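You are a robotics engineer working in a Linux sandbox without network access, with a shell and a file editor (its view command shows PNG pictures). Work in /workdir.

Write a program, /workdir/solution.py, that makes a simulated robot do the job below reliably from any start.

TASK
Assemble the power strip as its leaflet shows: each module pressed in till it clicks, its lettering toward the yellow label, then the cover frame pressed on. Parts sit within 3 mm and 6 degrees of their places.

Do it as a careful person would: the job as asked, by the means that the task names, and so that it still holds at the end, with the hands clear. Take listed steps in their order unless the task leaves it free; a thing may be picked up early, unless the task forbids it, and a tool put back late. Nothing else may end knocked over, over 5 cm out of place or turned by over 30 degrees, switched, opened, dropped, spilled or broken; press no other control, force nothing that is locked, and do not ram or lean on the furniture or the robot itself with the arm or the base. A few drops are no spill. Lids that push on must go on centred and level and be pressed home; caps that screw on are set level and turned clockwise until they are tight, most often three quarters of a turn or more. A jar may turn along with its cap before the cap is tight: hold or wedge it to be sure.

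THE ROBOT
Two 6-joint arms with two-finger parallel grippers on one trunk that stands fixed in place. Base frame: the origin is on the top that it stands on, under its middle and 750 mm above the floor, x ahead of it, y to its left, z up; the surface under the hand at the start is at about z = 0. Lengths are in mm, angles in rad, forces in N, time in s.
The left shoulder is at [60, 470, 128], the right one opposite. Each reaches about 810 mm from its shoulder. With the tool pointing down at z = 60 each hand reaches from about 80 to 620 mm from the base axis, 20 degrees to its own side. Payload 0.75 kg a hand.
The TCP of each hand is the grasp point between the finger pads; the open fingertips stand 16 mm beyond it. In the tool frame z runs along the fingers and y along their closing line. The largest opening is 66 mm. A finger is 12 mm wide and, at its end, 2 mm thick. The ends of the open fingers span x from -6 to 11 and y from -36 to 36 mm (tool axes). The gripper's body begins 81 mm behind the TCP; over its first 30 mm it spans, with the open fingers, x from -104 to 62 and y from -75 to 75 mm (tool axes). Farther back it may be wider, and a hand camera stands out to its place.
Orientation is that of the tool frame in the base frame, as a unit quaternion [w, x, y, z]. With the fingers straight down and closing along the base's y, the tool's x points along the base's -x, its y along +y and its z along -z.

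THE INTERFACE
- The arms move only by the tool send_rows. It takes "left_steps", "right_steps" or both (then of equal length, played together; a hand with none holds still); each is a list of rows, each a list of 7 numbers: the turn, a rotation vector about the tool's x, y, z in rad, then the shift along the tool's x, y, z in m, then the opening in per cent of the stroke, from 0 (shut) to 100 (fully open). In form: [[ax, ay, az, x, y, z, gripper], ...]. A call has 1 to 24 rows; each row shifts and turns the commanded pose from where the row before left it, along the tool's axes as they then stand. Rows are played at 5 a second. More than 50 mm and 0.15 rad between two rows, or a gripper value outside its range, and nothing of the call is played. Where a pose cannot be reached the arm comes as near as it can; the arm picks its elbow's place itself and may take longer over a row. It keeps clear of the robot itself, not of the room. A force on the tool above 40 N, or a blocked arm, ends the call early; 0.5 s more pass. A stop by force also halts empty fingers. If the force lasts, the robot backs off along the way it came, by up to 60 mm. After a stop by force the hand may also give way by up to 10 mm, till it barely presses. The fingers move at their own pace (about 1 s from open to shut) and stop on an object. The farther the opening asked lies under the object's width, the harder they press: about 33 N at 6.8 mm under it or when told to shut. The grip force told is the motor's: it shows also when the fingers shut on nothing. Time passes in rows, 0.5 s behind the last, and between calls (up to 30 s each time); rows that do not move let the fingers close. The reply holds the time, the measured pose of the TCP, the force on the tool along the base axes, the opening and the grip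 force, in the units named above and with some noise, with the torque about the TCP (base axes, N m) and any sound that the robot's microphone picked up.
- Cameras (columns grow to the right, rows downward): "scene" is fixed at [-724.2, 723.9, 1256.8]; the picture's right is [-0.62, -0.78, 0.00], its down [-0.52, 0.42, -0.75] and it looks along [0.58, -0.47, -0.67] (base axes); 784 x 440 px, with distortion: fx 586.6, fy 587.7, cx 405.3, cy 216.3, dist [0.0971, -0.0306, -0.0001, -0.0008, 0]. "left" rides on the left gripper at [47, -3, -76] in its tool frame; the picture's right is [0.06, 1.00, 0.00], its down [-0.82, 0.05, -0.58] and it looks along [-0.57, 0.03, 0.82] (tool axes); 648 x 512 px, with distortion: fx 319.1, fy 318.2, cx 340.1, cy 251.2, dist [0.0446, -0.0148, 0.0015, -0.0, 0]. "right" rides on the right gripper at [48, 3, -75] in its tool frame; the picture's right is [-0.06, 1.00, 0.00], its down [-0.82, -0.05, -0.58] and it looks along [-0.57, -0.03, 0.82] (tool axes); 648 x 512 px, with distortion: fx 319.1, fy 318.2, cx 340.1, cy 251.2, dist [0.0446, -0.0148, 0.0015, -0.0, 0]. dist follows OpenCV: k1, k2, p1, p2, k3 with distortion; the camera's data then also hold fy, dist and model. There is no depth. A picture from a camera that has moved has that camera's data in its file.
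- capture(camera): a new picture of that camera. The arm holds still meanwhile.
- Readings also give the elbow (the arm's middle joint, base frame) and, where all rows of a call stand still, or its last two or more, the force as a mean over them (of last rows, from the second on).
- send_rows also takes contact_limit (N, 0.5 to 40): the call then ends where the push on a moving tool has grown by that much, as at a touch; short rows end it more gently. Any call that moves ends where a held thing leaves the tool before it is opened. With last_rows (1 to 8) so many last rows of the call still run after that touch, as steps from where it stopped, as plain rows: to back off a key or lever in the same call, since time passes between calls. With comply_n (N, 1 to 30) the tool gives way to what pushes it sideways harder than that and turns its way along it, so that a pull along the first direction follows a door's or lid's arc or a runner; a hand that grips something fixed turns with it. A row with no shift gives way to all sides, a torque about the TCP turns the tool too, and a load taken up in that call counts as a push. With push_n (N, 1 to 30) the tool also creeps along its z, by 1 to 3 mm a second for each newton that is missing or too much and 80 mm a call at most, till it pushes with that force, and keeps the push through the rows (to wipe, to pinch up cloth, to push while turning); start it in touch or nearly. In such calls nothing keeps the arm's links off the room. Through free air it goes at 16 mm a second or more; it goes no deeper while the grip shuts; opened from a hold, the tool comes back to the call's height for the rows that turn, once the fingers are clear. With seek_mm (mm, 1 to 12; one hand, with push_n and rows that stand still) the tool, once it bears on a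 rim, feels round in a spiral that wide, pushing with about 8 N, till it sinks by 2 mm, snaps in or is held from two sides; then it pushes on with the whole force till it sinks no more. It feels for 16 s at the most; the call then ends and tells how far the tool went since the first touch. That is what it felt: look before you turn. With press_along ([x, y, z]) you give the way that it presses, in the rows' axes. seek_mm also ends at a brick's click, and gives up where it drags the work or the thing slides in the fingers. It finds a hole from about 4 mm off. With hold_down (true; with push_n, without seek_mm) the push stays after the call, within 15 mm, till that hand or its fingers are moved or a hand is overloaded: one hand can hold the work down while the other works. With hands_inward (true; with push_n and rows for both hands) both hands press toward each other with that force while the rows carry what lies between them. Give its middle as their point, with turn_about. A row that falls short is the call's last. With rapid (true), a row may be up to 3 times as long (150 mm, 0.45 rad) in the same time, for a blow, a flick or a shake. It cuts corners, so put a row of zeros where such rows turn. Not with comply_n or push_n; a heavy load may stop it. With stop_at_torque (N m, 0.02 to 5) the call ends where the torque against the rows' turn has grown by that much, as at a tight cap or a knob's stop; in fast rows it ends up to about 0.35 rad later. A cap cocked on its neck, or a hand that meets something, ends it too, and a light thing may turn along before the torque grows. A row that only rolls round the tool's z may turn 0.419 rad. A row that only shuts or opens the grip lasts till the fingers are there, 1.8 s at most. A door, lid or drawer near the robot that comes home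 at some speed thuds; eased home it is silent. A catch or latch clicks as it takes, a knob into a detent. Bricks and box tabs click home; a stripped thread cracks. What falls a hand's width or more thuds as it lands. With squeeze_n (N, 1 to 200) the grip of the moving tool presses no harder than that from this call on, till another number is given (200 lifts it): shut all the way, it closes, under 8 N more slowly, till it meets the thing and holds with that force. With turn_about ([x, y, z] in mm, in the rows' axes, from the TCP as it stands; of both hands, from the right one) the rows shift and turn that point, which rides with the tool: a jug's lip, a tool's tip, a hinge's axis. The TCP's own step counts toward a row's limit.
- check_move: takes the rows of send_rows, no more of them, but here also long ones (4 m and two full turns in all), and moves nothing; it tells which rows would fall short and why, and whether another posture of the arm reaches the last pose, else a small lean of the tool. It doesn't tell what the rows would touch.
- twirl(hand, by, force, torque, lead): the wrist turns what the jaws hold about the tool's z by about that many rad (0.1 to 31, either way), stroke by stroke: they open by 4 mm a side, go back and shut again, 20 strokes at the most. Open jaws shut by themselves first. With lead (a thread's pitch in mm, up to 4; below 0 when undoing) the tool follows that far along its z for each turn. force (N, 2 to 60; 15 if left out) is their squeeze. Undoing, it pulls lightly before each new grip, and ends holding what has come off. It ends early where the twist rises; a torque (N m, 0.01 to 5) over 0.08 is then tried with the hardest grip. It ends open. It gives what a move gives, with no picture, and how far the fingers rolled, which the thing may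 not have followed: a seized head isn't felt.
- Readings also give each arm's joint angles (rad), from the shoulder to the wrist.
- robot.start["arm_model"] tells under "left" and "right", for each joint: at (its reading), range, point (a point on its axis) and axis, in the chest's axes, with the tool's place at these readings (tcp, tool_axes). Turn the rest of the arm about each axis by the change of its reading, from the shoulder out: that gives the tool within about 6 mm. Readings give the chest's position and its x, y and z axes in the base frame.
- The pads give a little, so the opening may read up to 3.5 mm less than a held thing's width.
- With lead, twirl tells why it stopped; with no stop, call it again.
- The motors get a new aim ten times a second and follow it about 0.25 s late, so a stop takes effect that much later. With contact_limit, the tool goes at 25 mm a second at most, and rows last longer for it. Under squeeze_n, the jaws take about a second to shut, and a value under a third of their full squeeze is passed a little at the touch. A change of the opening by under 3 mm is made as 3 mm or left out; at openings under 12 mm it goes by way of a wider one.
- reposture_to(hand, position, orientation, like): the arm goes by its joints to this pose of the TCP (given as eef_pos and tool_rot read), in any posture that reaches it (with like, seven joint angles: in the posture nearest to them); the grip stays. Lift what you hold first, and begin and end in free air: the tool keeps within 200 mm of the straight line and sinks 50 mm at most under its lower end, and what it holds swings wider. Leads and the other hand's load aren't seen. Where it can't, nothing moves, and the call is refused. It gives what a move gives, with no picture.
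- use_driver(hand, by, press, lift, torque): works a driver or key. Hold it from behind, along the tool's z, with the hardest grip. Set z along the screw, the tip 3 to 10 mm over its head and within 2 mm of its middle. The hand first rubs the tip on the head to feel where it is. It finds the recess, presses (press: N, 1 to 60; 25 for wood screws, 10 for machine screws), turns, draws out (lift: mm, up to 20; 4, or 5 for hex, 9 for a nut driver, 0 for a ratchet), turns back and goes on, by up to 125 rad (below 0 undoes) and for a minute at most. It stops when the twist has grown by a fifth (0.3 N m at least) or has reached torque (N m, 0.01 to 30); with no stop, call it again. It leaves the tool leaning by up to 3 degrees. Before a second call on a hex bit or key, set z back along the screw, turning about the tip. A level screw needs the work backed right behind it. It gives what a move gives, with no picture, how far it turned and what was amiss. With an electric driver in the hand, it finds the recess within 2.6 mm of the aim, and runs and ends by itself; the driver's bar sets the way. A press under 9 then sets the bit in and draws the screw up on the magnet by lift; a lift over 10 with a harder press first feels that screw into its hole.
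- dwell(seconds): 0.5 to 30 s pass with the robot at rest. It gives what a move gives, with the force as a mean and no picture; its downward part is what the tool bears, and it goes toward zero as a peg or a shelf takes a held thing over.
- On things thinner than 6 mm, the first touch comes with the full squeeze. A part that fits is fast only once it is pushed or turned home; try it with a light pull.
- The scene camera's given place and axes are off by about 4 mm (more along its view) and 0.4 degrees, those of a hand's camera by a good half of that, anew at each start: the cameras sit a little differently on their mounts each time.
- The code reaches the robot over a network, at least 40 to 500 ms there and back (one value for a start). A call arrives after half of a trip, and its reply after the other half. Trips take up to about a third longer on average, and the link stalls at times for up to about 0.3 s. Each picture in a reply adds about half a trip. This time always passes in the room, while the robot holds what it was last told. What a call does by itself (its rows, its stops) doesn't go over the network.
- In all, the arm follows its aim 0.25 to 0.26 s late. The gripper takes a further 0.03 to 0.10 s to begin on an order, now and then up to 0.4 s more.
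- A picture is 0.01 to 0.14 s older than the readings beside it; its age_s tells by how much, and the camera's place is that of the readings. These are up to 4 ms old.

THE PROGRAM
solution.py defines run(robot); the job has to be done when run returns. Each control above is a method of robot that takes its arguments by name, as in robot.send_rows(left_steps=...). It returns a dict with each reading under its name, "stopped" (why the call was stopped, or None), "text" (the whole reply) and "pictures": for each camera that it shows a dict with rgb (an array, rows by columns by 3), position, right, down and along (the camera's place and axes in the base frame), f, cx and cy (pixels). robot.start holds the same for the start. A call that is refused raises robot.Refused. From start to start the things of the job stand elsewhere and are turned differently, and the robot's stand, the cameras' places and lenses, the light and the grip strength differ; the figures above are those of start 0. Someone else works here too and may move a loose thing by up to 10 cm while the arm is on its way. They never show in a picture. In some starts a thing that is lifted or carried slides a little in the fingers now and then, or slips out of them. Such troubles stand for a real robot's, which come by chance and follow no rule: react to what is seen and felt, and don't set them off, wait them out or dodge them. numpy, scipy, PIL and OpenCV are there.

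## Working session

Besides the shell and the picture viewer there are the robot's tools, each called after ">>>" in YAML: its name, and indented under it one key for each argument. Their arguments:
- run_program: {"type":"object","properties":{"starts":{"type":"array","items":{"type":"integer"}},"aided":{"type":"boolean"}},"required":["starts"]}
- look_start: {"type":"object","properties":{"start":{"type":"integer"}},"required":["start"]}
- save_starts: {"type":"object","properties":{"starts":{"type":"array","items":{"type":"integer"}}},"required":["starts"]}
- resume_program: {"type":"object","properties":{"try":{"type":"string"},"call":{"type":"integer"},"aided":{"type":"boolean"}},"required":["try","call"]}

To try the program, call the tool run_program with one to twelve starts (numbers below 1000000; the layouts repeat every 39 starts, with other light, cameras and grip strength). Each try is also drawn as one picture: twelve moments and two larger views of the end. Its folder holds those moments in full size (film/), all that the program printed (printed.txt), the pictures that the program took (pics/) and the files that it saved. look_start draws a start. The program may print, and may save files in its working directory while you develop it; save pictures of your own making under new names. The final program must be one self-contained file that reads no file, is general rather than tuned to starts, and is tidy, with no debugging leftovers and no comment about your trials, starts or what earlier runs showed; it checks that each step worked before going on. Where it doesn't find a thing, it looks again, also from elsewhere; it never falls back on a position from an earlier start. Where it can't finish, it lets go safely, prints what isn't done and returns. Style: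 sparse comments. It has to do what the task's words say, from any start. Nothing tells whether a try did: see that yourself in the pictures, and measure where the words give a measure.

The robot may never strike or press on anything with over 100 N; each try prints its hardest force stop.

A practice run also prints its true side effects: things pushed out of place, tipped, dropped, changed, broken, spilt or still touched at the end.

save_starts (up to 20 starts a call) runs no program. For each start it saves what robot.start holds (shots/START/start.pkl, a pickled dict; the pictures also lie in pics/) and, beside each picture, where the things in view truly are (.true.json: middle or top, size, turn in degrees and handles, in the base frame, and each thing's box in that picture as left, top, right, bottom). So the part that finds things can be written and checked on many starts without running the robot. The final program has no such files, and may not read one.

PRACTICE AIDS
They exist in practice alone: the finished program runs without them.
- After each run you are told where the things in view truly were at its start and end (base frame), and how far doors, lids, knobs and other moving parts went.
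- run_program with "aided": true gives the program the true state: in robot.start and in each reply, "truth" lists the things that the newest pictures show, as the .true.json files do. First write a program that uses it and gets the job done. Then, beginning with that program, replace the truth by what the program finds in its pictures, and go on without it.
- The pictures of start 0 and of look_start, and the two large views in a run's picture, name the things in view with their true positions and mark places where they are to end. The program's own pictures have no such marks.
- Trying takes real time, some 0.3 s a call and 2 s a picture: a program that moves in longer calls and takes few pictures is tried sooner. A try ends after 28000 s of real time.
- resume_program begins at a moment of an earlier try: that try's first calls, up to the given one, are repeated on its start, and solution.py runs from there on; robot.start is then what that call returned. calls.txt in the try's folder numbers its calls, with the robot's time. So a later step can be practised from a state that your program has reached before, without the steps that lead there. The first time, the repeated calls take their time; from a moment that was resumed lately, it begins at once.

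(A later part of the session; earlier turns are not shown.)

```bash
cd /workdir && cat src/a_geom* src/b_model* src/c_view*
```

```text
"""Assemble the modular power strip: sockets, charger, data modules, then the cover frame.

The hand cameras fit edge models to the parts. Those fits also calibrate the arms' joint offsets
as the work goes on. Lengths are in mm; poses are 4x4 matrices.
"""
import functools
import itertools
import re

import cv2
import numpy as np
from scipy.sparse.csgraph import dijkstra

# The leaflet's layout in the housing's frame. The yellow label and the lettering face -y.
BAYS = [('white', -94.0), ('white', -48.0), ('orange', -2.0), ('white', 44.0), ('blue', 79.5), ('blue', 104.5)]
ORDER = ['white', 'orange', 'blue']
SIZE = {'white': (42, 42, 26), 'orange': (42, 42, 26), 'blue': (21, 42, 26),
        'housing': (248, 58, 30), 'cover': (248, 58, 12)}
PLAY, BAY_DEPTH = 0.7, 14.0
# On a module's face: the outlines of its dark holes, anticlockwise, and patches (x0, x1, y0, y1, shade).
HOLES = {'white': [[(x - 1.1, -8.9), (x + 1.1, -8.9), (x + 1.1, -1.1), (x - 1.1, -1.1)] for x in (-6.3, 6.3)]
         + [[(3 * np.cos(a), 9 + 3 * np.sin(a)) for a in np.arange(8) * np.pi / 4]],
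         'orange': [[(-6.5, y - 2.5), (6.5, y - 2.5), (6.5, y + 2.5), (-6.5, y + 2.5)] for y in (0, 10)],
         'blue': [[(-5.9, 2), (5.9, 2), (5.9, 10.7), (2.9, 10.7), (2.9, 13.9), (-2.9, 13.9), (-2.9, 10.7), (-5.9, 10.7)]]}
PATCHES = {'white': [(-13, 13, -16.5, -12.4, -0.25)],
           'orange': [(-5.7, 5.7, 0, 1.8, 0), (-5.7, 5.7, 10, 11.8, 0), (-8.5, 8.5, -16.5, -12.3, 0.6)],
           'blue': [(-3.8, 3.8, 2, 6, -0.4), (-7.5, 7.5, -16.8, -12.4, 0.8)]}
LEAFLET_WIDTH, LEAFLET_HEIGHT, LEAFLET_LEAN, LEAFLET_DEPTH = 420.0, 265.0, 134.0, 193.0

# A finger's outline in the tool frame (y from the pad outward): the tip's corners and two edges.
FINGER = np.array([[8.2, 0.6, 17.6], [-1.7, 0.1, 16.3], [-25.2, 6.6, -48.6], [17.9, 21.8, -31.0]])
TIP = np.array([3.0, 0.0, 16.5])
STROKE = 66.0
EYE = np.eye(4)


class Failed(Exception):
    """A step did not work; the caller may try again."""


def pose(rotation=None, position=(0, 0, 0)):
    T = np.eye(4)
    if rotation is not None:
        T[:3, :3] = rotation
    T[:3, 3] = position
    return T


def shift(x, y, z):
    return pose(None, (x, y, z))


def from_vec(v):
    return pose(cv2.Rodrigues(np.array(v[:3], float))[0], v[3:])


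def to_vec(T):
    return np.r_[cv2.Rodrigues(T[:3, :3].copy())[0].ravel(), T[:3, 3]]


def turn(axis, degrees):
    return from_vec(np.eye(6)['xyz'.index(axis)] * np.radians(degrees))


def inv(T):
    return pose(T[:3, :3].T, -T[:3, :3].T @ T[:3, 3])


def apply(T, points):
    return np.asarray(points) @ T[:3, :3].T + T[:3, 3]


def adjoint(T):
    A = np.kron(np.eye(2), T[:3, :3])
    A[3:, :3] = np.cross(T[:3, 3], T[:3, :3].T).T
    return A


def quaternion_pose(q, position):
    q = np.array(q, float) / np.linalg.norm(q)
    K = np.cross(q[1:], np.eye(3)).T
    return pose(np.eye(3) + 2 * q[0] * K + 2 * K @ K, position)


def angle(T):
    return np.degrees(np.arccos(np.clip((np.trace(T[:3, :3]) - 1) / 2, -1, 1)))


def distance(A, B):
    return np.linalg.norm(A[:3, 3] - B[:3, 3])


def raised(T, height):
    return shift(0, 0, height) @ T


def up_axis(T):
    return int(np.argmax(abs(T[2, :3])))


def levelled(T):
    """The nearest pose that has one of its axes vertical."""
    k = up_axis(T)
    correction = from_vec(np.r_[np.cross(T[:3, k] * np.sign(T[2, k]), [0, 0, 1]), 0, 0, 0])
    R = correction[:3, :3] @ T[:3, :3]
    return pose(R, T[:3, 3])


def pointing_down(x, y, z, yaw, tilt=0.0):
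    """A tool pose; yaw 0 has the camera on the -x side, and a positive tilt lifts the camera."""
    return shift(x, y, z) @ turn('z', yaw) @ turn('y', 180 + tilt)


def corners(size):
    return np.array(list(itertools.product((-0.5, 0.5), repeat=3))) * size


def spread(degrees, mm, T=EYE):
    """The covariance of the pose T, given along the axes that T is expressed in."""
    A = np.kron(np.eye(2), T[:3, :3])
    return A.T @ np.diag(np.r_[np.radians(np.ones(3) * degrees), np.ones(3) * mm] ** 2) @ A


def ramp(values, zero, one):
    return np.clip((values - zero) / (one - zero), 0, 1)


def resting(kind, T):
    """The pose set down on the table, on the face that is lowest."""
    T = levelled(T)
    T[2, 3] = SIZE[kind][up_axis(T)] / 2
    return T


def seat(bay):
    """Where the module of that bay, or the cover (None), ends up in the housing's frame."""
    top = SIZE['housing'][2] / 2
    if bay is None:
        return shift(0, 0, top + SIZE['cover'][2] / 2)
    kind, x = BAYS[bay]
    return shift(x, 0, top - BAY_DEPTH + SIZE[kind][2] / 2)


def entry(bay):
    """How high above its seat the part begins to enter, and how high it is let go."""
    return (12.0, 3.0) if bay is None else (BAY_DEPTH, 8.5)


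class Model:
    """Points along a part's edges. An edge is (from, to, normal, other normal, role, darker side)."""

    def __init__(self, edges, step, solids=()):
        rows, roles = [], []
        for a, b, n1, n2, role, dark in edges:
            a, b = np.array(a, float), np.array(b, float)
            length = np.linalg.norm(b - a)
            n = max(1, int((length - 1.5) / step))
            for t in 0.75 + (np.arange(n) + 0.5) / n * (length - 1.5):
                rows.append([a + (b - a) * t / length, (b - a) / length, n1, n2, dark])
                roles.append(role)
        self.points, self.along, self.n1, self.n2, self.dark = np.array(rows, float).transpose(1, 0, 2)
        self.outline, self.fold = np.array(roles) == 'outline', np.array(roles) == 'fold'
        self.step = step
        self.solids = np.array(solids, float).reshape(-1, 2, 3)

    def facing(self, eye):
        sight = eye - self.points
        sight /= np.linalg.norm(sight, axis=1)[:, None]
        a, b = (sight * self.n1).sum(1), (sight * self.n2).sum(1)
        shown = np.select([self.outline, self.fold], [(a > 0) != (b > 0), np.minimum(a, b) > 0.2], np.maximum(a, b) > 0.15)
        return shown & ~behind(eye, self.points, self.solids)


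def behind(eye, points, boxes):
    """Which points one of the boxes (low corner, high corner) hides from the eye."""
    d = (eye - points)[:, None] + 1e-9
    a = (boxes[:, 0] + 0.15 - points[:, None]) / d
    b = (boxes[:, 1] - 0.15 - points[:, None]) / d
    near, far = np.minimum(a, b).max(2), np.maximum(a, b).min(2)
    return ((near < far) & (far > 0) & (near < 1)).any(1)


UP, NONE = (0, 0, 1), (0, 0, 0)
SIDES = np.array([(0, -1, 0), (1, 0, 0), (0, 1, 0), (-1, 0, 0)], float)


def ring(x0, x1, y0, y1, z):
    return np.array([(x0, y0, z), (x1, y0, z), (x1, y1, z), (x0, y1, z)], float)


def contour_edges(points, shade):
    """The edges of a level patch that is lighter (1) or darker (-1) than what lies round it."""
    return [(a, b, UP, UP, 'line', shade * np.cross(b - a, UP) / np.linalg.norm(b - a))
            for a, b in zip(points, np.roll(points, -1, 0))]


def wall_edges(top, outward, depth):
    """The upper and lower edges of four walls, which look darker than what lies beside them."""
    edges, drop = [], np.array([0, 0, depth])
    for a, b, normal in zip(top, np.roll(top, -1, 0), SIDES * outward):
        edges.append((a, b, UP, normal, 'line', -np.array(UP)))
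        if depth:
            edges.append((a - drop, b - drop, normal, normal, 'line', UP))
    return edges


def module_rings(kind, bottom=2.0, top=0.7):
    x, y, z = np.array(SIZE[kind]) / 2
    return [ring(c - x, x - c, c - y, y - c, h) for c, h in ((bottom, -z), (0, bottom - z), (0, z - top), (top, z))]


def module_edges(kind, marked):
    """A chamfered box; without marks it is the same whichever way up it lies."""
    rings = module_rings(kind) if marked else module_rings(kind, 0.8, 0.8)
    edges = []
    for i, j in ((0, 1), (1, 2), (2, 3), (3, 0)):
        normals = [[-np.array(UP), (SIDES[s] - UP) * 0.707, SIDES[s], (SIDES[s] + UP) * 0.707, UP] for s in (i, j)]
        edges += [(r[i], r[j], normals[0][k], normals[0][k + 1], 'outline', NONE) for k, r in enumerate(rings)]
        edges += [(rings[1][j], rings[2][j], SIDES[i], SIDES[j], role, NONE) for role in ('outline', 'fold')]
        for middle, face in (((rings[0] + rings[1]) / 2, -np.array(UP)), ((rings[2] + rings[3]) / 2, UP)):
            edges.append((middle[i], middle[j], SIDES[i], face, 'fold', NONE))
    for hole in HOLES[kind] if marked else ():
        edges += contour_edges(np.c_[hole, np.full(len(hole), SIZE[kind][2] / 2)], -1)
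    return edges


@functools.cache
def strip_model(kind, filled=()):
    """The housing or the cover: a bar with one opening per module. filled: the bays that hold theirs."""
    x, y, z = np.array(SIZE[kind]) / 2
    inner = SIZE['white'][1] / 2 + PLAY
    spans = [(c - SIZE[k][0] / 2 - PLAY, c + SIZE[k][0] / 2 + PLAY) for k, c in BAYS]
    walls = np.r_[-x, np.ravel(spans), x].reshape(-1, 2)
    solids = [((a, -y, -z), (b, y, z)) for a, b in walls] + [((-x, -y, -z), (x, -inner, z)), ((-x, inner, -z), (x, y, z))]
    edges = wall_edges(ring(-x, x, -y, y, z), 1, 2 * z)
    for a, b in spans:
        edges += wall_edges(ring(a, b, -inner, inner, z), -1, 2 * z if kind == 'cover' else 0)
    if kind == 'housing':
        floor = z - BAY_DEPTH
        solids.append(((-x, -y, -z), (x, y, floor)))
        for (_, c), side in itertools.product(BAYS, (-9, 9)):
            edges += contour_edges(ring(c - 6.15, c + 6.15, side - 1.65, side + 1.65, floor + 0.55), 1)
    for bay in filled:
        module, centre = BAYS[bay][0], seat(bay)[:3, 3]
        half = np.array(SIZE[module]) / 2 - 0.3
        solids.append((centre - half, centre + half))
        edges += [(centre + a, centre + b, *rest) for a, b, *rest in module_edges(module, True) if min(a[2], b[2]) > 0]
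    return Model(edges, 2.5, solids)


def finger_outline(gap, side):
    return (FINGER + [0, gap / 2, 0]) * [1, side, 1]


def finger_model(gap):
    edges = []
    for side in (-1, 1):
        f = finger_outline(gap, side)
        edges += [(f[a], f[b], (1, 0, -1), (1, 0, -1), 'line', (f.mean(0) - f[a]) / 30)
                  for a, b in ((0, 1), (1, 2), (0, 3))]
    return Model(edges, 1.5)


MODELS = {kind: Model(module_edges(kind, True), 1.5) for kind in ORDER}
BLANKS = {kind: Model(module_edges(kind, False), 1.5) for kind in ORDER}


class Fit:
    """A part's pose in the camera's frame, its information matrix and the share of edges found."""

    def __init__(self, seen, information, quality, count):
        self.seen, self.information, self.quality, self.count = seen, information, quality, count
        self.merit = quality * count ** 0.15


class View:
    def __init__(self, picture):
        self.rgb = np.asarray(picture['rgb'])
        self.focal = np.array([picture['f'], picture.get('fy', picture['f'])], float)
        self.centre = np.array([picture['cx'], picture['cy']], float)
        self.dist = np.array(picture.get('dist', np.zeros(5)), float)
        u, _, v = np.linalg.svd(np.c_[picture['right'], picture['down'], picture['along']])
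        self.read = pose(u @ v, picture['position'])
        self.height, self.width = self.rgb.shape[:2]
        self.image = cv2.GaussianBlur(np.sqrt(self.rgb.astype(np.float32) / 255 + 0.02), (0, 0), 0.7)
        self.noise = np.median(np.linalg.norm(np.diff(self.image[::4], axis=1), axis=2))
        self.mask = np.zeros((self.height, self.width), np.uint8)

    @property
    def camera(self):
        return self.arm.linkage.forward(self.q + self.arm.offsets) @ self.arm.mount

    def project(self, points):
        xy = points[..., :2] / np.maximum(points[..., 2:], 1)
        x, y = xy[..., 0], xy[..., 1]
        r = np.minimum(x * x + y * y, 2.2)
        k1, k2, p1, p2, k3 = self.dist
        g = 1 + r * (k1 + r * (k2 + r * k3))
        return np.stack([x * g + 2 * p1 * x * y + p2 * (r + 2 * x * x),
                         y * g + p1 * (r + 2 * y * y) + 2 * p2 * x * y], -1) * self.focal + self.centre

    def rays(self, pixels):
        flat = (np.array(pixels, float).reshape(-1, 1, 2) - self.centre) / self.focal
        flat = cv2.undistortPoints(flat, np.eye(3), self.dist).reshape(-1, 2)
        return np.c_[flat, np.ones(len(flat))]

    def onto_plane(self, camera, pixels, height):
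        d = self.rays(pixels) @ camera[:3, :3].T
        return camera[:3, 3] + d * ((height - camera[2, 3]) / np.minimum(d[:, 2], -0.02))[:, None]

    @staticmethod
    def sample(image, pixels):
        grid = pixels.astype(np.float32).reshape(len(pixels), -1, 2)
        values = cv2.remap(image, grid, None, cv2.INTER_LINEAR, borderMode=cv2.BORDER_REPLICATE)
        return values.reshape(pixels.shape[:-1] + image.shape[2:])

    def shows(self, points):
        """Which points (camera frame) lie in the picture and clear of the fingers."""
        p = self.project(points)
        limit = np.array([self.width - 1, self.height - 1])
        inside = ((p > 3) & (p < limit - 3)).all(-1) & (points[..., 2] > 20)
        p = np.clip(p, 0, limit).astype(int)
        return inside & (self.mask[p[..., 1], p[..., 0]] == 0)

    def mask_fingers(self, tool, gap):
        self.mask[:] = 0
        for side in (-1, 1):
            f = finger_outline(gap, side)
            near, far, far_end, near_end = self.project(apply(tool, f))
            outline = [near, far, far_end, far + (far_end - far) * 3, (self.centre[0] + side * 900, 1200),
                       near + (near_end - near) * 4, near_end]
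            cv2.fillPoly(self.mask, [np.round(outline).astype(np.int32)], 1)
        self.mask = cv2.dilate(self.mask, np.ones((9, 9), np.uint8))

    def tones(self):
        """Per pixel, how much it looks like the table and like each kind of module (0 to 1)."""
        log = np.log(cv2.GaussianBlur(self.rgb.astype(np.float32), (0, 0), 1.2) + 8)
        tone = np.dstack([log.mean(2), log[..., 2] - log[..., :2].mean(2), log[..., 0] - log[..., 1]])
        table = tone[::4, ::4][self.mask[::4, ::4] == 0]
        table = table[(table[:, 0] > np.percentile(table[:, 0], 80) - 0.5) & (table[:, 2] < np.median(table[:, 2]) + 0.15)]
        table = table[abs(table[:, 1] - np.percentile(table[:, 1], 20)) < 0.04]
        light, cool, red = (tone - np.median(table, 0)).transpose(2, 0, 1)
        return {'table': ramp(cool, 0.18, 0.09) * ramp(light, -0.85, -0.6) * ramp(red, 0.25, 0.15),
                'white': ramp(cool, 0.07, 0.16) * ramp(cool, 0.55, 0.4) * ramp(light, -0.75, -0.5),
                'pale': ramp(cool, 0.07, 0.16) * ramp(cool, 0.55, 0.4) * ramp(light, -0.45, -0.25),
                'orange': ramp(red, 0.15, 0.35) * ramp(cool, -0.1, -0.3),
                'blue': ramp(cool, 0.42, 0.62) * ramp(red, -0.12, -0.26)}

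    def visible(self, model, seen, others):
        """others: boxes (pose in the camera's frame, size) that may hide the model."""
        points = apply(seen, model.points)
        ok = model.facing(inv(seen)[:3, 3]) & self.shows(points)
        for box, size in others:
            half = np.array(size) / 2
            ok &= ~behind(inv(box)[:3, 3], apply(inv(box), points), np.array([[-half, half]]))
        return np.flatnonzero(ok)

    def profiles(self, model, seen, index, reach):
        """Edge strength across each model point, in steps of half a pixel."""
        points = model.points[index]
        at = self.project(apply(seen, points))
        along = self.project(apply(seen, points + model.along[index])) - at
        density = np.minimum(np.linalg.norm(along, axis=1) * model.step / 4, 1) * np.where(model.fold[index], 0.3, 1)
        along /= np.linalg.norm(along, axis=1)[:, None] + 1e-9
        normal = np.c_[-along[:, 1], along[:, 0]]
        darker = np.sign(((self.project(apply(seen, points + model.dark[index])) - at) * normal).sum(1))
        sight = inv(seen)[:3, 3] - points
        darker *= (sight * model.n2[index]).sum(1) > 0.1 * np.linalg.norm(sight, axis=1)
        offsets = np.arange(-reach - 1, reach + 1.1, 0.5)
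        grid = (at[:, None, None] + offsets[:, None, None] * normal[:, None, None]
                + np.array([-1.5, 0, 1.5])[:, None] * along[:, None, None])
        line = self.sample(self.image, grid).mean(2)
        step = line[:, 2:] - line[:, :-2]
        strength = np.linalg.norm(step, axis=2) * (step.sum(2) * darker[:, None] <= 0)
        return at, normal, offsets[1:-1], strength, density

    def jacobian(self, seen, points, normal):
        p = apply(seen, points)
        n = normal * self.focal / p[:, 2:]
        g = np.c_[n, -(n * p[:, :2]).sum(1) / p[:, 2]] @ seen[:3, :3]
        return np.c_[np.cross(points, g), g]

    def search(self, model, seen, others, reach, axis):
        """The best of a grid of shifts, turns about one of the model's axes, and distances."""
        index = self.visible(model, seen, others)
        if len(index) < 12:
            return seen
        index = index[::1 + len(index) // 200]
        at, normal, offsets, strength, _ = self.profiles(model, seen, index, reach + 10)
        around = cv2.blur(strength, (15, 1))
        score = cv2.blur(strength / (strength + around + 2 * self.noise + 0.005), (3, 1))
        pivot = model.points[index].mean(0)
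        J = self.jacobian(seen, model.points[index], normal) @ adjoint(shift(*pivot))
        centre = apply(seen, pivot)
        moves = np.zeros((6, 4))
        moves[3:, :3] = seen[:3, :3].T @ np.c_[np.eye(3)[:, :2] * centre[2] / self.focal, centre]
        moves[axis, 3] = 1
        moves[:, 2:] /= np.percentile(abs(J @ moves[:, 2:]), 90, axis=0) + 1e-6
        slide, bend = np.arange(-reach, reach + 0.1, 1 + reach // 12), np.linspace(-1, 1, 5) * min(reach / 2, 5)
        grid = np.stack(np.meshgrid(slide, slide, bend, bend), -1).reshape(-1, 4).astype(np.float32)
        column = np.rint((grid @ (J @ moves).T.astype(np.float32) - offsets[0]) * 2).astype(np.int32)
        total = score[np.arange(len(index)), np.clip(column, 0, len(offsets) - 1)].mean(1)
        best = grid[np.argmax(total - 0.01 * (grid ** 2).sum(1) / reach ** 2)]
        return seen @ shift(*pivot) @ from_vec(moves @ best) @ shift(*-pivot)

    def track(self, model, seen, covariance, reach=0, others=(), axis=2):
        """Fit the model's edges, starting up to reach pixels away from them."""
        start, prior = seen, np.linalg.inv(covariance)
        if reach:
            seen = self.search(model, seen, others, reach, axis)
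        for radius in (4, 3, 2, 2):
            index = self.visible(model, seen, others)
            if len(index) < 12:
                return Fit(seen, np.zeros((6, 6)), 0.0, len(index))
            at, normal, offsets, strength, density = self.profiles(model, seen, index, radius)
            left, middle, right = strength[:, :-2], strength[:, 1:-1], strength[:, 2:]
            merit = ((middle >= left) & (middle > right)) * np.sqrt(np.minimum(middle, 0.06)) \
                * np.exp(-(offsets[1:-1] / radius) ** 2)
            peak = np.arange(len(index)), merit.argmax(1)
            a, b, c = left[peak], middle[peak], right[peak]
            found = offsets[1:-1][peak[1]] + 0.25 * np.clip((a - c) / np.minimum(a - 2 * b + c, -1e-9), -1, 1)
            trust = np.clip((b - 1.5 * self.noise - 0.003) / 0.025, 0, 1) * (merit[peak] > 0)
            target, points, scale = at + found[:, None] * normal, model.points[index], radius / 4
            for _ in range(3):
                error = ((target - self.project(apply(seen, points))) * normal).sum(1)
                J = self.jacobian(seen, points, normal)
                weight = 0.3 * density * trust / (scale ** 2 + error ** 2)
                information = J.T @ (J * weight[:, None])
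                gradient = J.T @ (weight * error) - prior @ to_vec(inv(start) @ seen)
                seen = seen @ from_vec(np.linalg.solve(information + prior, gradient))
        tolerance = np.hypot(0.7, 0.25 * self.focal[0] / np.median(apply(seen, points)[:, 2]))
        return Fit(seen, information, np.mean(np.exp(-(error / tolerance) ** 2) * (trust > 0.1)), len(index))

    def face_match(self, kind, seen):
        """How well the module's face shows its marks there (0 to 1); None if that face is out of sight."""
        x, y, z = np.array(SIZE[kind]) / 2
        gx, gy = np.meshgrid(np.arange(2 - x, x - 1.9, 0.5), np.arange(2 - y, y - 1.9, 0.5))
        points = apply(seen, np.stack([gx, gy, np.full_like(gx, z)], -1))
        centre, shown = apply(seen, (0, 0, z)), self.shows(points)
        mm_per_pixel = centre[2] / self.focal[0]
        slant = -centre @ seen[:3, 2] / np.linalg.norm(centre)
        if slant < 0.25 or mm_per_pixel / slant > 2.5 or shown.mean() < 0.75:
            return None
        marks = np.zeros(gx.shape, np.float32)
        cv2.fillPoly(marks, [np.rint((hole - np.array([2 - x, 2 - y])) * 2).astype(np.int32) for hole in HOLES[kind]], -1)
        for x0, x1, y0, y1, shade in PATCHES[kind]:
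            marks[(gx >= x0) & (gx <= x1) & (gy >= y0) & (gy <= y1)] = shade
        grey = self.sample(self.image, self.project(points)).mean(2)
        a, b = (cv2.GaussianBlur(m, (0, 0), s) - cv2.GaussianBlur(m, (0, 0), 12)
                for m, s in ((grey / grey.mean(), 2), (marks, np.hypot(2, 2.5 * mm_per_pixel / slant))))
        a, b = a[shown], b[shown]
        return float(np.mean(a * b) / (b.std() * np.hypot(a.std(), 0.02)))
```

```bash
cd /workdir && cat src/d_arm* src/e_space* src/g_calibrate*
```

```text
UPPER_ARM, FOREARM, HAND = np.array([59.5, 0.0, 300.0]), 300.0, 199.6
JOINT_LOW = np.array([-3.0, -1.75, 0.56, -2.9, 0.3, -2.92])
JOINT_HIGH = np.array([3.0, 1.18, 2.9, 2.9, 2.1, 2.92])
HALF_SLACK = np.array([1.5, 11, 7, 2.5, 2.5, 2.5]) / 1000
STIFFNESS = np.array([300, 340, 360, 80, 150, 30])  # N m per rad
RESOLUTION = np.array([1.2, 1.2, 1.5, 2.5, 2.5, 2.5]) / 1000


def spins(axis, angles):
    i, j = (axis + 1) % 3, (axis + 2) % 3
    T = np.zeros(np.shape(angles) + (4, 4)) + EYE
    T[..., i, i] = T[..., j, j] = np.cos(angles)
    T[..., j, i] = np.sin(angles)
    T[..., i, j] = -T[..., j, i]
    return T


class Linkage:
    """An arm's kinematics, for one posture or many at once."""
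    AXES = (2, 1, 1, 2, 1, 2)

    def __init__(self, shoulder):
        self.shoulder = np.array(shoulder, float)
        self.links = [shift(*shoulder), EYE, shift(*UPPER_ARM), shift(0, 0, FOREARM), EYE, EYE]

    def frames(self, q):
        frames, T = [], EYE
        for k, axis in enumerate(self.AXES):
            T = T @ self.links[k] @ spins(axis, np.asarray(q)[..., k])
            frames.append(T)
        return frames + [T @ shift(0, 0, HAND)]

    def forward(self, q):
        return self.frames(q)[-1]

    def inverse(self, tool):
        w = tool[..., :3, 3] - HAND * tool[..., :3, 2] - self.shoulder
        upper, kink = np.linalg.norm(UPPER_ARM), np.arctan2(UPPER_ARM[0], UPPER_ARM[2])
        bend = np.arccos(np.clip(((w * w).sum(-1) - upper ** 2 - FOREARM ** 2) / (2 * upper * FOREARM), -1, 1))
        swing = np.arctan2(w[..., 1], w[..., 0])
        lean = (np.arctan2(np.hypot(w[..., 0], w[..., 1]), w[..., 2])
                - np.arctan2(FOREARM * np.sin(bend), upper + FOREARM * np.cos(bend)))
        M = spins(1, -lean - bend) @ spins(2, -swing) @ tool
        return np.stack([swing, lean - kink, bend + kink, np.arctan2(M[..., 1, 2], M[..., 0, 2]),
                         np.arccos(np.clip(M[..., 2, 2], -1, 1)), np.arctan2(M[..., 2, 1], -M[..., 2, 0])], -1)

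    def twists(self, q):
        """Each joint's motion (turn, shift) in the base frame."""
        frames = self.frames(q)
        axes = np.array([T[:3, axis] for T, axis in zip(frames, self.AXES)])
        return np.c_[axes, np.cross([T[:3, 3] for T in frames[:6]], axes)].T


class Arm:
    """One arm. q are its readings; adding the offsets gives the true joint angles."""

    def __init__(self, robot, side):
        start = robot.start
        self.robot, self.side, self.sign = robot, side, 1 if side == 'left' else -1
        self.linkage = Linkage(np.add(start['chest position'], start['arm_model'][side]['point'][1]))
        self.offsets, self.lag, self.opening = np.zeros(6), np.zeros(6), 100.0
        self.clicks, self.trouble = 0, []
        self.read(start)
        self.given_mount = inv(self.linkage.forward(self.q)) @ View(start['pictures'][side]).read
        self.mount = self.given_mount

    def read(self, reply):
        side = self.side
        self.q = self.linkage.inverse(quaternion_pose(reply[side + '_tool_rot'], reply[side + '_eef_pos']))
        self.gap, self.grip = reply[side + '_finger_gap'], reply[side + '_grip_force']
        self.force = np.array(reply.get(side + '_mean force', reply[side + '_force']))
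        self.clicks += len(re.findall('snap|click', ''.join(re.findall('heard:.*', reply['text']))))

    @property
    def tool(self):
        return self.linkage.forward(self.q + self.offsets)

    def posture(self, tool):
        return self.linkage.inverse(tool) - self.offsets

    @staticmethod
    def allows(q):
        return ((q >= JOINT_LOW) & (q <= JOINT_HIGH)).all(-1)

    def send(self, rows):
        for k in range(0, len(rows), 24):
            steps = [[float(v) for v in row] + [self.opening] for row in rows[k:k + 24]]
            try:
                reply = self.robot.send_rows(**{self.side + '_steps': steps})
            except self.robot.Refused as refusal:
                raise Failed(f'a move was refused ({refusal})') from refusal
            self.read(reply)
            if reply['stopped']:
                return reply['stopped']
            if 'out of reach' in reply['text']:
                return 'fell short'
        return None

    def play(self, aims):
        poses, rows = self.linkage.forward(np.array(aims)), []
        for a, b in zip(poses, poses[1:]):
            v = to_vec(inv(a) @ b)
            parts = int(max(np.linalg.norm(v[:3]) / 0.148, np.linalg.norm(v[3:]) / 49)) + 1
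            rows += [np.r_[v[:3], v[3:] @ from_vec(v * k / parts)[:3, :3] / 1000] / parts for k in range(parts)]
        stopped = self.send(rows + [np.zeros(6)] * 2)
        self.lag = np.zeros(6) if stopped else aims[-1] - self.q
        return stopped

    def follow(self, postures, touch=False):
        """Play postures; a joint that reverses is first taken through its slack."""
        path = np.vstack([self.q, postures])
        lag, aims = np.clip(self.lag, -HALF_SLACK, HALF_SLACK), [self.q + self.lag]
        for previous, q in zip(path, path[1:]):
            step = np.where(abs(q - previous) > RESOLUTION / 2, q - previous, path[-1] - path[0])
            lag = np.where(abs(step) > RESOLUTION, np.sign(step) * HALF_SLACK, lag)
            aims.append(q + lag)
        stopped = self.play(aims)
        if not (stopped or touch):
            self.lag = np.where(abs(self.q - path[0]) > 2 * RESOLUTION, lag + np.clip(self.lag - lag, -0.003, 0.003) / 2,
                                np.clip(self.lag, -HALF_SLACK, HALF_SLACK))
        return stopped

    def bear(self, force):
        """Steer the force on the fingertips toward a purely upward one of that size."""
        twists = self.linkage.twists(self.q)
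        levers = (twists[3:].T + np.cross(twists[:3].T, apply(self.linkage.forward(self.q), TIP))) / 1000
        aim = self.q + self.lag
        return self.play([aim, aim + levers @ ((self.force - [0, 0, force]) * [0.6, 0.6, 1]) / STIFFNESS])

    def swing(self, q):
        """The postures on the way to q, all joints moving evenly."""
        samples = self.linkage.forward(np.linspace(self.q, q, 6))
        steps = [to_vec(inv(a) @ b) for a, b in zip(samples, samples[1:])]
        count = int(5 * max(max(np.linalg.norm(v[:3]) / 0.135, np.linalg.norm(v[3:]) / 42) for v in steps)) + 1
        return np.linspace(self.q, q, count + 1)[1:]

    def line(self, target, pace):
        """The postures on a straight way to the tool pose, pace mm apart."""
        start = self.tool
        v = to_vec(inv(start) @ target)
        count = int(max(np.linalg.norm(v[:3]) / 0.1, np.linalg.norm(v[3:]) / pace)) + 1
        return self.posture(np.array([start @ from_vec(v * (k + 1) / count) for k in range(count)]))

    def set_gap(self, gap):
        self.opening = float(np.clip(100 * gap / STROKE, 0, 100))
        self.play([self.q + self.lag])

    def look(self):
        view = View(self.robot.capture(camera=self.side)['pictures'][self.side])
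        view.arm, view.gap = self, self.gap
        view.q = self.linkage.inverse(view.read @ inv(self.given_mount))
        self.q, self.lag = view.q, self.lag + self.q - view.q
        view.mask_fingers(inv(self.mount), self.gap)
        return view


CLUTTER = 30.0  # routes keep above this height, as things may lie where they are not known to


class Solid:
    """A box, its upright edges rounded by the radius."""

    def __init__(self, where, size, radius=0.0):
        self.inverse, self.half, self.radius = inv(where), np.array(size) / 2, radius
        self.centre, self.bound = where[:3, 3], np.linalg.norm(self.half) + radius

    def distance(self, points):
        d = abs(apply(self.inverse, points)) - self.half
        across = np.linalg.norm(np.maximum(d[..., :2], 0), axis=-1) + np.minimum(d[..., :2].max(-1), 0) - self.radius
        return np.hypot(np.maximum(across, 0), np.maximum(d[..., 2], 0)) + np.minimum(np.maximum(across, d[..., 2]), 0)


def robot_solids(arms):
    """The camera mast and the arms' bases."""
    solids = [Solid(EYE, (0, 0, 130), 52), Solid(EYE, (0, 0, 230), 34),
              Solid(shift(0, 0, 100) @ turn('y', -18) @ shift(0, 0, 300), (0, 0, 600), 22)]
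    for arm in arms:
        base = shift(*arm.linkage.shoulder[:2], 0)
        solids += [Solid(base, (0, 0, 30), 104), Solid(base, (0, 0, 330), 62)]
    return solids


def leaflet_solid(foot):
    """foot: the middle of the leaflet's lower edge, with x pointing behind it."""
    length, thick = np.hypot(LEAFLET_HEIGHT, LEAFLET_LEAN), 120
    face = foot @ turn('y', np.degrees(np.arctan2(LEAFLET_LEAN, LEAFLET_HEIGHT)))
    return Solid(face @ shift(thick / 2 - 3, 0, length / 2), (thick, LEAFLET_WIDTH + 10, length + 6))


def hand_spheres(gap):
    """Rows of x, y, z, radius in the tool frame."""
    spheres = [(45, 0, -92, 28), (-82, 0, -125, 36), (-45, 0, -135, 32)] + [(0, 0, z, 42) for z in (-135, -168, -200)]
    spheres += [(x, y, z, 5) for x in (-25, 25) for y in np.linspace(-75, 75, 7) for z in (-81, -111)]
    for side, up in itertools.product((-1, 1), (0, 5, 11, 18, 26, 36, 47, 60, 72, 85)):
        low, high, outer = max(-2 - 0.37 * up, -28), min(8.5 + 0.27 * up, 28), min(2 + 0.43 * up, 24)
        spheres += [(x, side * (gap / 2 + y), TIP[2] - up, up / 25)
                    for x in (low, high) for y in ((0.1 * up, outer) if up < 20 else (outer,))]
    return np.array(spheres)


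def load_spheres(held, size):
    axes = [np.linspace(-s / 2, s / 2, int(s / 18) + 2) for s in size]
    points = np.array([p for p in itertools.product(*axes) if (abs(np.array(p)) * 2 > np.array(size) - 0.1).sum() > 1])
    return np.c_[apply(held, points), np.zeros(len(points))]


def clearance(arm, postures, spheres, solids, floor=0.0):
    """For each posture, how far hand and forearm stay from the solids and the floor height (60 mm at most)."""
    frames = arm.linkage.frames(np.reshape(postures, (-1, 6)) + arm.offsets)
    tool, elbow = frames[-1], frames[2]
    forearm = np.array([(0, 0, z, 38) for z in np.linspace(0, FOREARM, 8)[:-1]])
    points = np.concatenate([s[:, :3] @ T[:, :3, :3].transpose(0, 2, 1) + T[:, None, :3, 3]
                             for T, s in ((tool, spheres), (elbow, forearm))], 1)
    radii = np.r_[spheres[:, 3], forearm[:, 3]]
    room = np.minimum((points[..., 2] - radii).min(1) - floor, 60.0)
    # The controller keeps the ends of the gripper's rail well off the shoulder.
    rail = tool[:, :2] @ np.array([(0, y, -96, 1) for y in (-75, 75)]).T - arm.linkage.shoulder[:2, None]
    room = np.minimum(room, np.linalg.norm(rail, axis=1).min(1) - 102)
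    for solid in solids:
        near = np.nonzero(((points - solid.centre) ** 2).sum(2) < (solid.bound + radii + 60) ** 2)
        np.minimum.at(room, near[0], solid.distance(points[near]) - radii[near[1]])
    return room


def find_route(arm, goal, spheres, solids, margin=14.0):
    """Postures to swing through to reach the goal, the shortest clear way; None if there is none."""
    start = arm.q
    room = functools.partial(clearance, arm, spheres=spheres, solids=solids, floor=CLUTTER)
    ends = room([start, goal])

    def clear(a, b):
        path = np.linspace(a, b, int(abs(b - a) @ [600, 500, 400, 250, 250, 130] / 20) + 3)
        needed = np.minimum(margin, np.minimum(*(end - 2 + 60 * abs(path - q).sum(1)
                                                 for end, q in zip(ends, (start, goal)))))
        return (room(path) > needed).all()

    if clear(start, goal):
        return [goal]
    tools = [raised(arm.linkage.forward(q + arm.offsets), rise) for q in (start, goal) for rise in (40, 100, 180)]
    stops = [arm.posture(T) for T in tools]
    for x, y, z in itertools.product((150, 230, 310), (-60, 70, 200, 330), (140, 240)):
        stop = arm.posture(pointing_down(x, y * arm.sign, z, 0))
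        stops += [np.r_[stop[:5], roll] for roll in (start[5], goal[5])]
    stops = np.array(stops)
    stops = stops[arm.allows(stops) & (room(stops) > margin)]
    nodes = np.vstack([start, goal, stops])
    cost = (abs(nodes[:, None] - nodes) * [3, 3, 2, 1, 1, 0.5]).sum(2) + 0.5
    checked = set()
    for _ in range(150):
        previous = dijkstra(cost, indices=0, return_predecessors=True)[1]
        if previous[1] < 0:
            break
        chain = [1]
        while chain[0]:
            chain.insert(0, previous[chain[0]])
        for a, b in zip(chain, chain[1:]):
            if (a, b) not in checked and not clear(nodes[a], nodes[b]):
                cost[a, b] = cost[b, a] = np.inf
                break
            checked.add((a, b))
        else:
            return list(nodes[chain[1:]])
    return None


OFFSET_SPREAD = np.radians([1.5, 1.0, 1.0, 2.5, 2.5, 3.0])
PLAY_OF_JOINTS = spread(0.25, 0.6)


def fit_mount(view):
    """Where the camera sits on the hand, from the fingers' outline; None if that is unclear."""
    mask, view.mask = view.mask, np.zeros_like(view.mask)
    fits = [view.track(finger_model(view.gap), inv(shift(0, 0, z) @ view.arm.given_mount), spread(0.3, 3), 28)
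            for z in (0, -4, 4, -8, 8)]
    view.mask = mask
    best = max(fits, key=lambda fit: fit.quality)
    return inv(best.seen) if best.quality > 0.8 else None


def weigh(kind, fit):
    """A fit's information, lessened by the play of the joints and by doubt about its distance."""
    A = adjoint(inv(fit.seen))
    ray = A[:, 3:] @ fit.seen[:3, 3] * (0.012 if kind in ORDER else 0.002)
    doubt = A @ PLAY_OF_JOINTS @ A.T + np.outer(ray, ray) + spread(2, 0.3) * (kind in ORDER)
    return fit.information @ np.linalg.inv(np.eye(6) + doubt @ fit.information)


def fuse(kind, where, fits):
    """The pose near that one which agrees best with the fits from several views."""
    weights = [weigh(kind, fit) for _, fit in fits]
    pull = sum(weight @ to_vec(inv(where) @ view.camera @ fit.seen) for weight, (view, fit) in zip(weights, fits))
    return where @ from_vec(np.linalg.solve(sum(weights) + np.linalg.inv(spread(20, 30)), pull))


class Landmark:
    """A place where a part lies or lay on the table."""

    def __init__(self, kind, where):
        self.kind, self.pose, self.sightings = kind, resting(kind, where), []

    def add(self, view, fit):
        self.sightings.append((view.arm, view.q, fit.seen, weigh(self.kind, fit)))


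def calibrate(arms, landmarks, rounds=2):
    """Adjust the arms' joint offsets and the landmarks till the sightings agree."""
    size = 12 + 3 * len(landmarks)
    prior = np.r_[np.tile(OFFSET_SPREAD ** -2.0, 2), np.tile([1e-2, 1e-6, 1e-6], len(landmarks))]
    for left in range(rounds)[::-1]:
        H = np.diag(prior)
        g = np.r_[-prior[:12] * np.r_[arms[0].offsets, arms[1].offsets], np.zeros(size - 12)]
        for k, mark in enumerate(landmarks):
            to_part = adjoint(inv(mark.pose))
            slide = to_part @ adjoint(shift(*mark.pose[:3, 3]))[:, 2:5]
            for arm, q, seen, weight in mark.sightings:
                error = to_vec(inv(mark.pose) @ arm.linkage.forward(q + arm.offsets) @ arm.mount @ seen)
                J = np.c_[-to_part @ arm.linkage.twists(q + arm.offsets), slide]
                J_weight = J.T @ weight / (1 + error @ weight @ error / (12 * 4 ** max(left - 1, 0)))
                index = np.r_[6 * arms.index(arm) + np.arange(6), 12 + 3 * k + np.arange(3)]
                H[np.ix_(index, index)] += J_weight @ J
                g[index] += J_weight @ error
        step = np.linalg.solve(H, g)
        for k, arm in enumerate(arms):
            arm.offsets = arm.offsets + step[6 * k:6 * k + 6]
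        for mark, (yaw, x, y) in zip(landmarks, step[12:].reshape(-1, 3)):
            mark.pose = pose(spins(2, yaw)[:3, :3] @ mark.pose[:3, :3], mark.pose[:3, 3] + [x, y, 0])
```

```bash
cd /workdir && cat src/f_find* 
```

```text
CELL = 3.0
PLAN_X, PLAN_Y = np.meshgrid(np.arange(-180, 700, CELL), np.arange(-660, 660, CELL), indexing='ij')
LOOSE = spread(4, 15)
LYING = [EYE, turn('y', 90), turn('x', 90)]


@functools.cache
def symmetries(kind):
    """The turns that leave the part's outline as it is."""
    if kind not in ORDER:
        return [EYE, turn('z', 180)]
    return [turn('x', a) @ turn('z', b) for a in (0, 180) for b in range(0, 360, 180 if kind == 'blue' else 90)]


def from_above(view, camera, height):
    """The table as the view shows it on the plan's grid: 1 for bare, -1 for covered, 0 for unseen."""
    points = apply(inv(camera), np.dstack([PLAN_X, PLAN_Y, np.full_like(PLAN_X, height)]))
    shown = view.shows(points) & (np.linalg.norm(points, axis=2) < 2 * (camera[2, 3] - height))
    return (2 * view.sample(view.tones['table'], view.project(points)) - 1).astype(np.float32) * shown


def best_match(plan, zones, yaws, span):
    """Where the plan best fits zones: functions of a thing's x and y, with their signs and weights."""
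    rows, columns = np.nonzero(plan)
    if not len(rows):
        return 0, EYE
    crop = np.s_[rows.min():rows.max() + 1, columns.min():columns.max() + 1]
    gx, gy = np.mgrid[-span:span + 1:CELL, -span:span + 1:CELL]
    best = 0, EYE
    for yaw in yaws:
        c, s = np.cos(np.radians(yaw)), np.sin(np.radians(yaw))
        score = 1
        for zone, sign, weight in zones:
            kernel = zone(c * gx + s * gy, c * gy - s * gx).astype(np.float32)
            response = cv2.filter2D(plan[crop], -1, kernel * (sign / kernel.sum()), borderType=cv2.BORDER_CONSTANT)
            score = score * np.maximum(response, 0) ** weight
        score = cv2.blur(score, (3, 3))
        at = np.unravel_index(score.argmax(), score.shape)
        if score[at] > best[0]:
            best = score[at], shift(PLAN_X[crop][at], PLAN_Y[crop][at], 0) @ turn('z', yaw)
    return best


def within(x, y, length, width):
    return (abs(x) <= length / 2) & (abs(y) <= width / 2)


STRIP_ZONES = {
    'housing': [(lambda x, y: within(x, y, 254, 62), -1, 1),
                (lambda x, y: within(x, y, 320, 116) & ~within(x, y, 262, 74), 1, 1)],
    'cover': [(lambda x, y: within(x, y, 250, 59) & ~within(x, y, 232, 43), -1, 1),
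              (lambda x, y: within(x, y, 290, 90) & ~within(x, y, 258, 68), 1, 0.5),
              (lambda x, y: within(x, y, 220, 26), 1, 0.5)]}


def find_strip(view, camera, kind, model, others=()):
    """The fit of the housing or the cover where the view best shows such a bar; None if it shows none."""
    height = SIZE[kind][2] / 2
    score, where = best_match(from_above(view, camera, height), STRIP_ZONES[kind], range(0, 180, 5), 171)
    if score < 0.08:
        return None
    fits = []
    for scale in (1.0, 0.95, 1.05):
        seen = inv(camera) @ raised(where, height)
        seen[:3, 3] *= scale
        for _ in range(3):
            fit = view.track(model, seen, LOOSE, 14, others)
            fits.append(view.track(model, fit.seen, LOOSE, 0, others))
            seen = fits[-1].seen @ turn('z', 180)
        if max(fit.quality for fit in fits) > 0.85:
            break
    return max(fits, key=lambda fit: fit.merit)


def find_leaflet(plan):
    """The middle of the leaflet's foot, a long straight edge of the bare table that faces the robot."""
    half = LEAFLET_WIDTH / 2
    zones = [(lambda x, y: within(x - 45, y, 90, LEAFLET_WIDTH), -1, 1),
             (lambda x, y: within(x - 9, y, 18, LEAFLET_WIDTH), -1, 1),
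             (lambda x, y: within(x + 10, y, 18, LEAFLET_WIDTH), 1, 1),
             (lambda x, y: within(x - 20, abs(y) - half - 16, 80, 30), 1, 0.3)]
    return best_match(plan * (PLAN_X > 150), zones, range(-30, 31), 264)


def outline(view, kind, seen, only=slice(None)):
    points = corners(np.array(SIZE[kind]) - 0.8)[only]
    return cv2.convexHull(view.project(apply(seen, points)).astype(np.float32))[:, 0]


def fill(shape, polygon):
    return cv2.fillConvexPoly(np.zeros(shape, np.uint8), np.round(polygon * 8).astype(np.int32), 1, shift=3) > 0


def find_modules(view, camera, kind, taken=(), others=()):
    """Fits for the blobs of the module's colour that lie on the table; taken: outlines to pass over."""
    mask = (view.tones[kind] > 0.5) & (view.mask == 0)
    for polygon in taken:
        mask &= ~fill(mask.shape, polygon)
    pixel = view.focal[0] / camera[2, 3]

    def disc(mm):
        return cv2.getStructuringElement(cv2.MORPH_ELLIPSE, (int(mm * pixel) | 1,) * 2)

    mask = cv2.morphologyEx(mask.astype(np.uint8), cv2.MORPH_CLOSE, disc(3))
    cv2.drawContours(mask, [c for c in cv2.findContours(mask, cv2.RETR_LIST, cv2.CHAIN_APPROX_SIMPLE)[0]
                            if cv2.contourArea(c) < (15 * pixel) ** 2], -1, 1, -1)
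    count, labels, stats, centres = cv2.connectedComponentsWithStats(cv2.morphologyEx(mask, cv2.MORPH_OPEN, disc(11)))
    fits = []
    for k in range(1, count):
        x, y, w, h, area = stats[k]
        depth = apply(inv(camera), view.onto_plane(camera, centres[k], 13))[0, 2]
        if not (250 < area * (depth / view.focal[0]) ** 2 < 5000 and depth < 2 * camera[2, 3]):
            continue
        pad = int(14 * pixel)
        origin = np.maximum([x - pad, y - pad], 0)
        crop = np.s_[origin[1]:y + h + pad, origin[0]:x + w + pad]
        blob, shown = labels[crop] == k, view.mask[crop] == 0
        rim = shown & (cv2.dilate(blob.astype(np.uint8), disc(22)) > cv2.dilate(blob.astype(np.uint8), disc(7)))
        if not rim.any() or view.tones['table'][crop][rim].mean() < 0.35:
            continue
        guesses = []
        for lying, yaw, whole in itertools.product(LYING, range(0, 180, 10), {True, kind != 'white'}):
            where = resting(kind, turn('z', yaw) @ lying)
            where[:3, 3] = view.onto_plane(camera, centres[k], where[2, 3])[0]
            polygon = outline(view, kind, inv(camera) @ where, whole | (apply(lying, corners(1))[:, 2] > 0))
            moments = cv2.moments(polygon)
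            offset = centres[k] - np.array([moments['m10'], moments['m01']]) / moments['m00']
            drawn = fill(blob.shape, polygon + offset - origin) & shown
            where[:3, 3] = view.onto_plane(camera, centres[k] + offset, where[2, 3])[0]
            guesses.append(((drawn & blob).sum() / (drawn | blob).sum(), (up_axis(where), whole), where))
        guesses.sort(key=lambda guess: guess[0])
        for overlap, (axis, _), where in {guess[1]: guess for guess in guesses}.values():
            if overlap > max(0.62, guesses[-1][0] - 0.1):
                fits.append(view.track(BLANKS[kind], inv(camera) @ where, spread(2, 10), 6, others, axis))
    return fits


def find_face(view, kind, seen, others=()):
    """The fit of a module turned the way that shows its marks; None if they cannot be told."""
    trials = []
    for way in symmetries(kind):
        if view.face_match(kind, seen @ way) is not None:
            fit = view.track(MODELS[kind], seen @ way, spread(1.5, 4), 0, others)
            trials.append((view.face_match(kind, fit.seen) or 0, fit))
    trials.sort(key=lambda trial: -trial[0])
    if len(trials) > 1 and trials[0][0] > 0.35 and trials[0][0] > trials[1][0] + 0.12:
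        return trials[0][1]
    return None


def blocks(kind):
    """The boxes (centre, size) that a part is made of."""
    if kind in ORDER:
        return [(np.zeros(3), np.array(SIZE[kind]))]
    return [((a + b) / 2, b - a) for a, b in strip_model(kind).solids]


def shadow(kind, where, eye, span):
    """The part as it shows from the eye on the plane through its middle; the sides of a pale part count less."""
    image = np.zeros((2 * span + 1,) * 2, np.float32)
    upward = [corners(1)[:, k] * where[2, k] > 0.25 for k in range(3)]
    for only, weight in [(slice(None), 1 if kind in ('orange', 'blue') else 0.3)] + [(u, 1) for u in upward if u.any()]:
        for centre, size in blocks(kind):
            rays = apply(where, centre + corners(size)[only]) - eye
            points = (eye + rays * (where[2, 3] - eye[2]) / rays[:, 2:] - where[:3, 3])[:, 1::-1] / CELL + span
            cv2.fillConvexPoly(image, cv2.convexHull(np.rint(points * 8).astype(np.int32)), weight, shift=3)
    return image


def match_shadows(clues, kind, middle, turns, reach):
    """For each turn, the score and the pose near the middle at which the part best covers the clues of all views."""
    span = int(np.linalg.norm(SIZE[kind]) * 0.65 / CELL)
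    wide = span + int((reach + 30) / CELL)
    plane = middle + CELL * np.moveaxis(np.mgrid[-wide:wide + 1, -wide:wide + 1, :1][..., 0], 0, -1)
    spots = np.mgrid[-reach:reach + 1:CELL, -reach:reach + 1:CELL, 6:70:5].reshape(3, -1).T + middle * [1, 1, 0]
    scores = np.zeros((len(turns), len(spots)), np.float32)
    for view, clue in clues:
        eye, points = view.camera[:3, 3], apply(inv(view.camera), plane)
        plan = view.sample(clue, view.project(points)) * view.shows(points)
        cells = (eye + (spots - eye) * (middle[2] - eye[2]) / (spots[:, 2:] - eye[2]) - middle)[:, :2] / CELL
        cells = tuple(np.clip(np.rint(cells).astype(int) + wide - span, 0, 2 * (wide - span)).T)
        for score, way in zip(scores, turns):
            score += cv2.matchTemplate(plan, shadow(kind, shift(*middle) @ way, eye, span), cv2.TM_CCORR)[cells]
    for score, way in zip(scores, turns):
        score[spots[:, 2] < abs(way[2, :3]) @ SIZE[kind] / 2 - 5] = -np.inf
    return [(score.max(), shift(*spots[score.argmax()]) @ way) for score, way in zip(scores, turns)]


def find_strays(clues, kind, near):
    """Likely poses of a part that may lie anyhow, on or against other things.

    clues: views, each with a picture that is 1 where the part's colour is unexplained and -1 where it is absent.
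    """
    def best(middle, turns, reach):
        return sorted(match_shadows(clues, kind, np.r_[middle[:2], 36], turns, reach), key=lambda match: -match[0])

    step = 15 if kind in ORDER else 4
    score, rough = best(near, [turn('z', yaw) for yaw in range(0, 180, step)], 150)[0]
    if score < 20:
        return []
    if kind in ORDER:
        level, yaws, pitches, rolls = EYE, range(0, 360, 15), range(0, 91, 15), range(-75, 91, 15)
    else:
        level, yaws, pitches, rolls = pose(rough[:3, :3]), np.arange(-6, 7, 3), range(-20, 21, 5), range(-45, 46, 15)
        yaws = np.r_[yaws, yaws + 180]
    turns = [level @ turn('z', a) @ turn('y', b) @ turn('x', c) for a, b, c in itertools.product(yaws, pitches, rolls)]
    found = []
    for _, where in best(rough[:3, 3], turns, 24):
        if all(angle(inv(other @ way) @ where) > 1.4 * step for other in found for way in symmetries(kind)):
            found.append(where)
            if len(found) == 12:
                break
    return found
```

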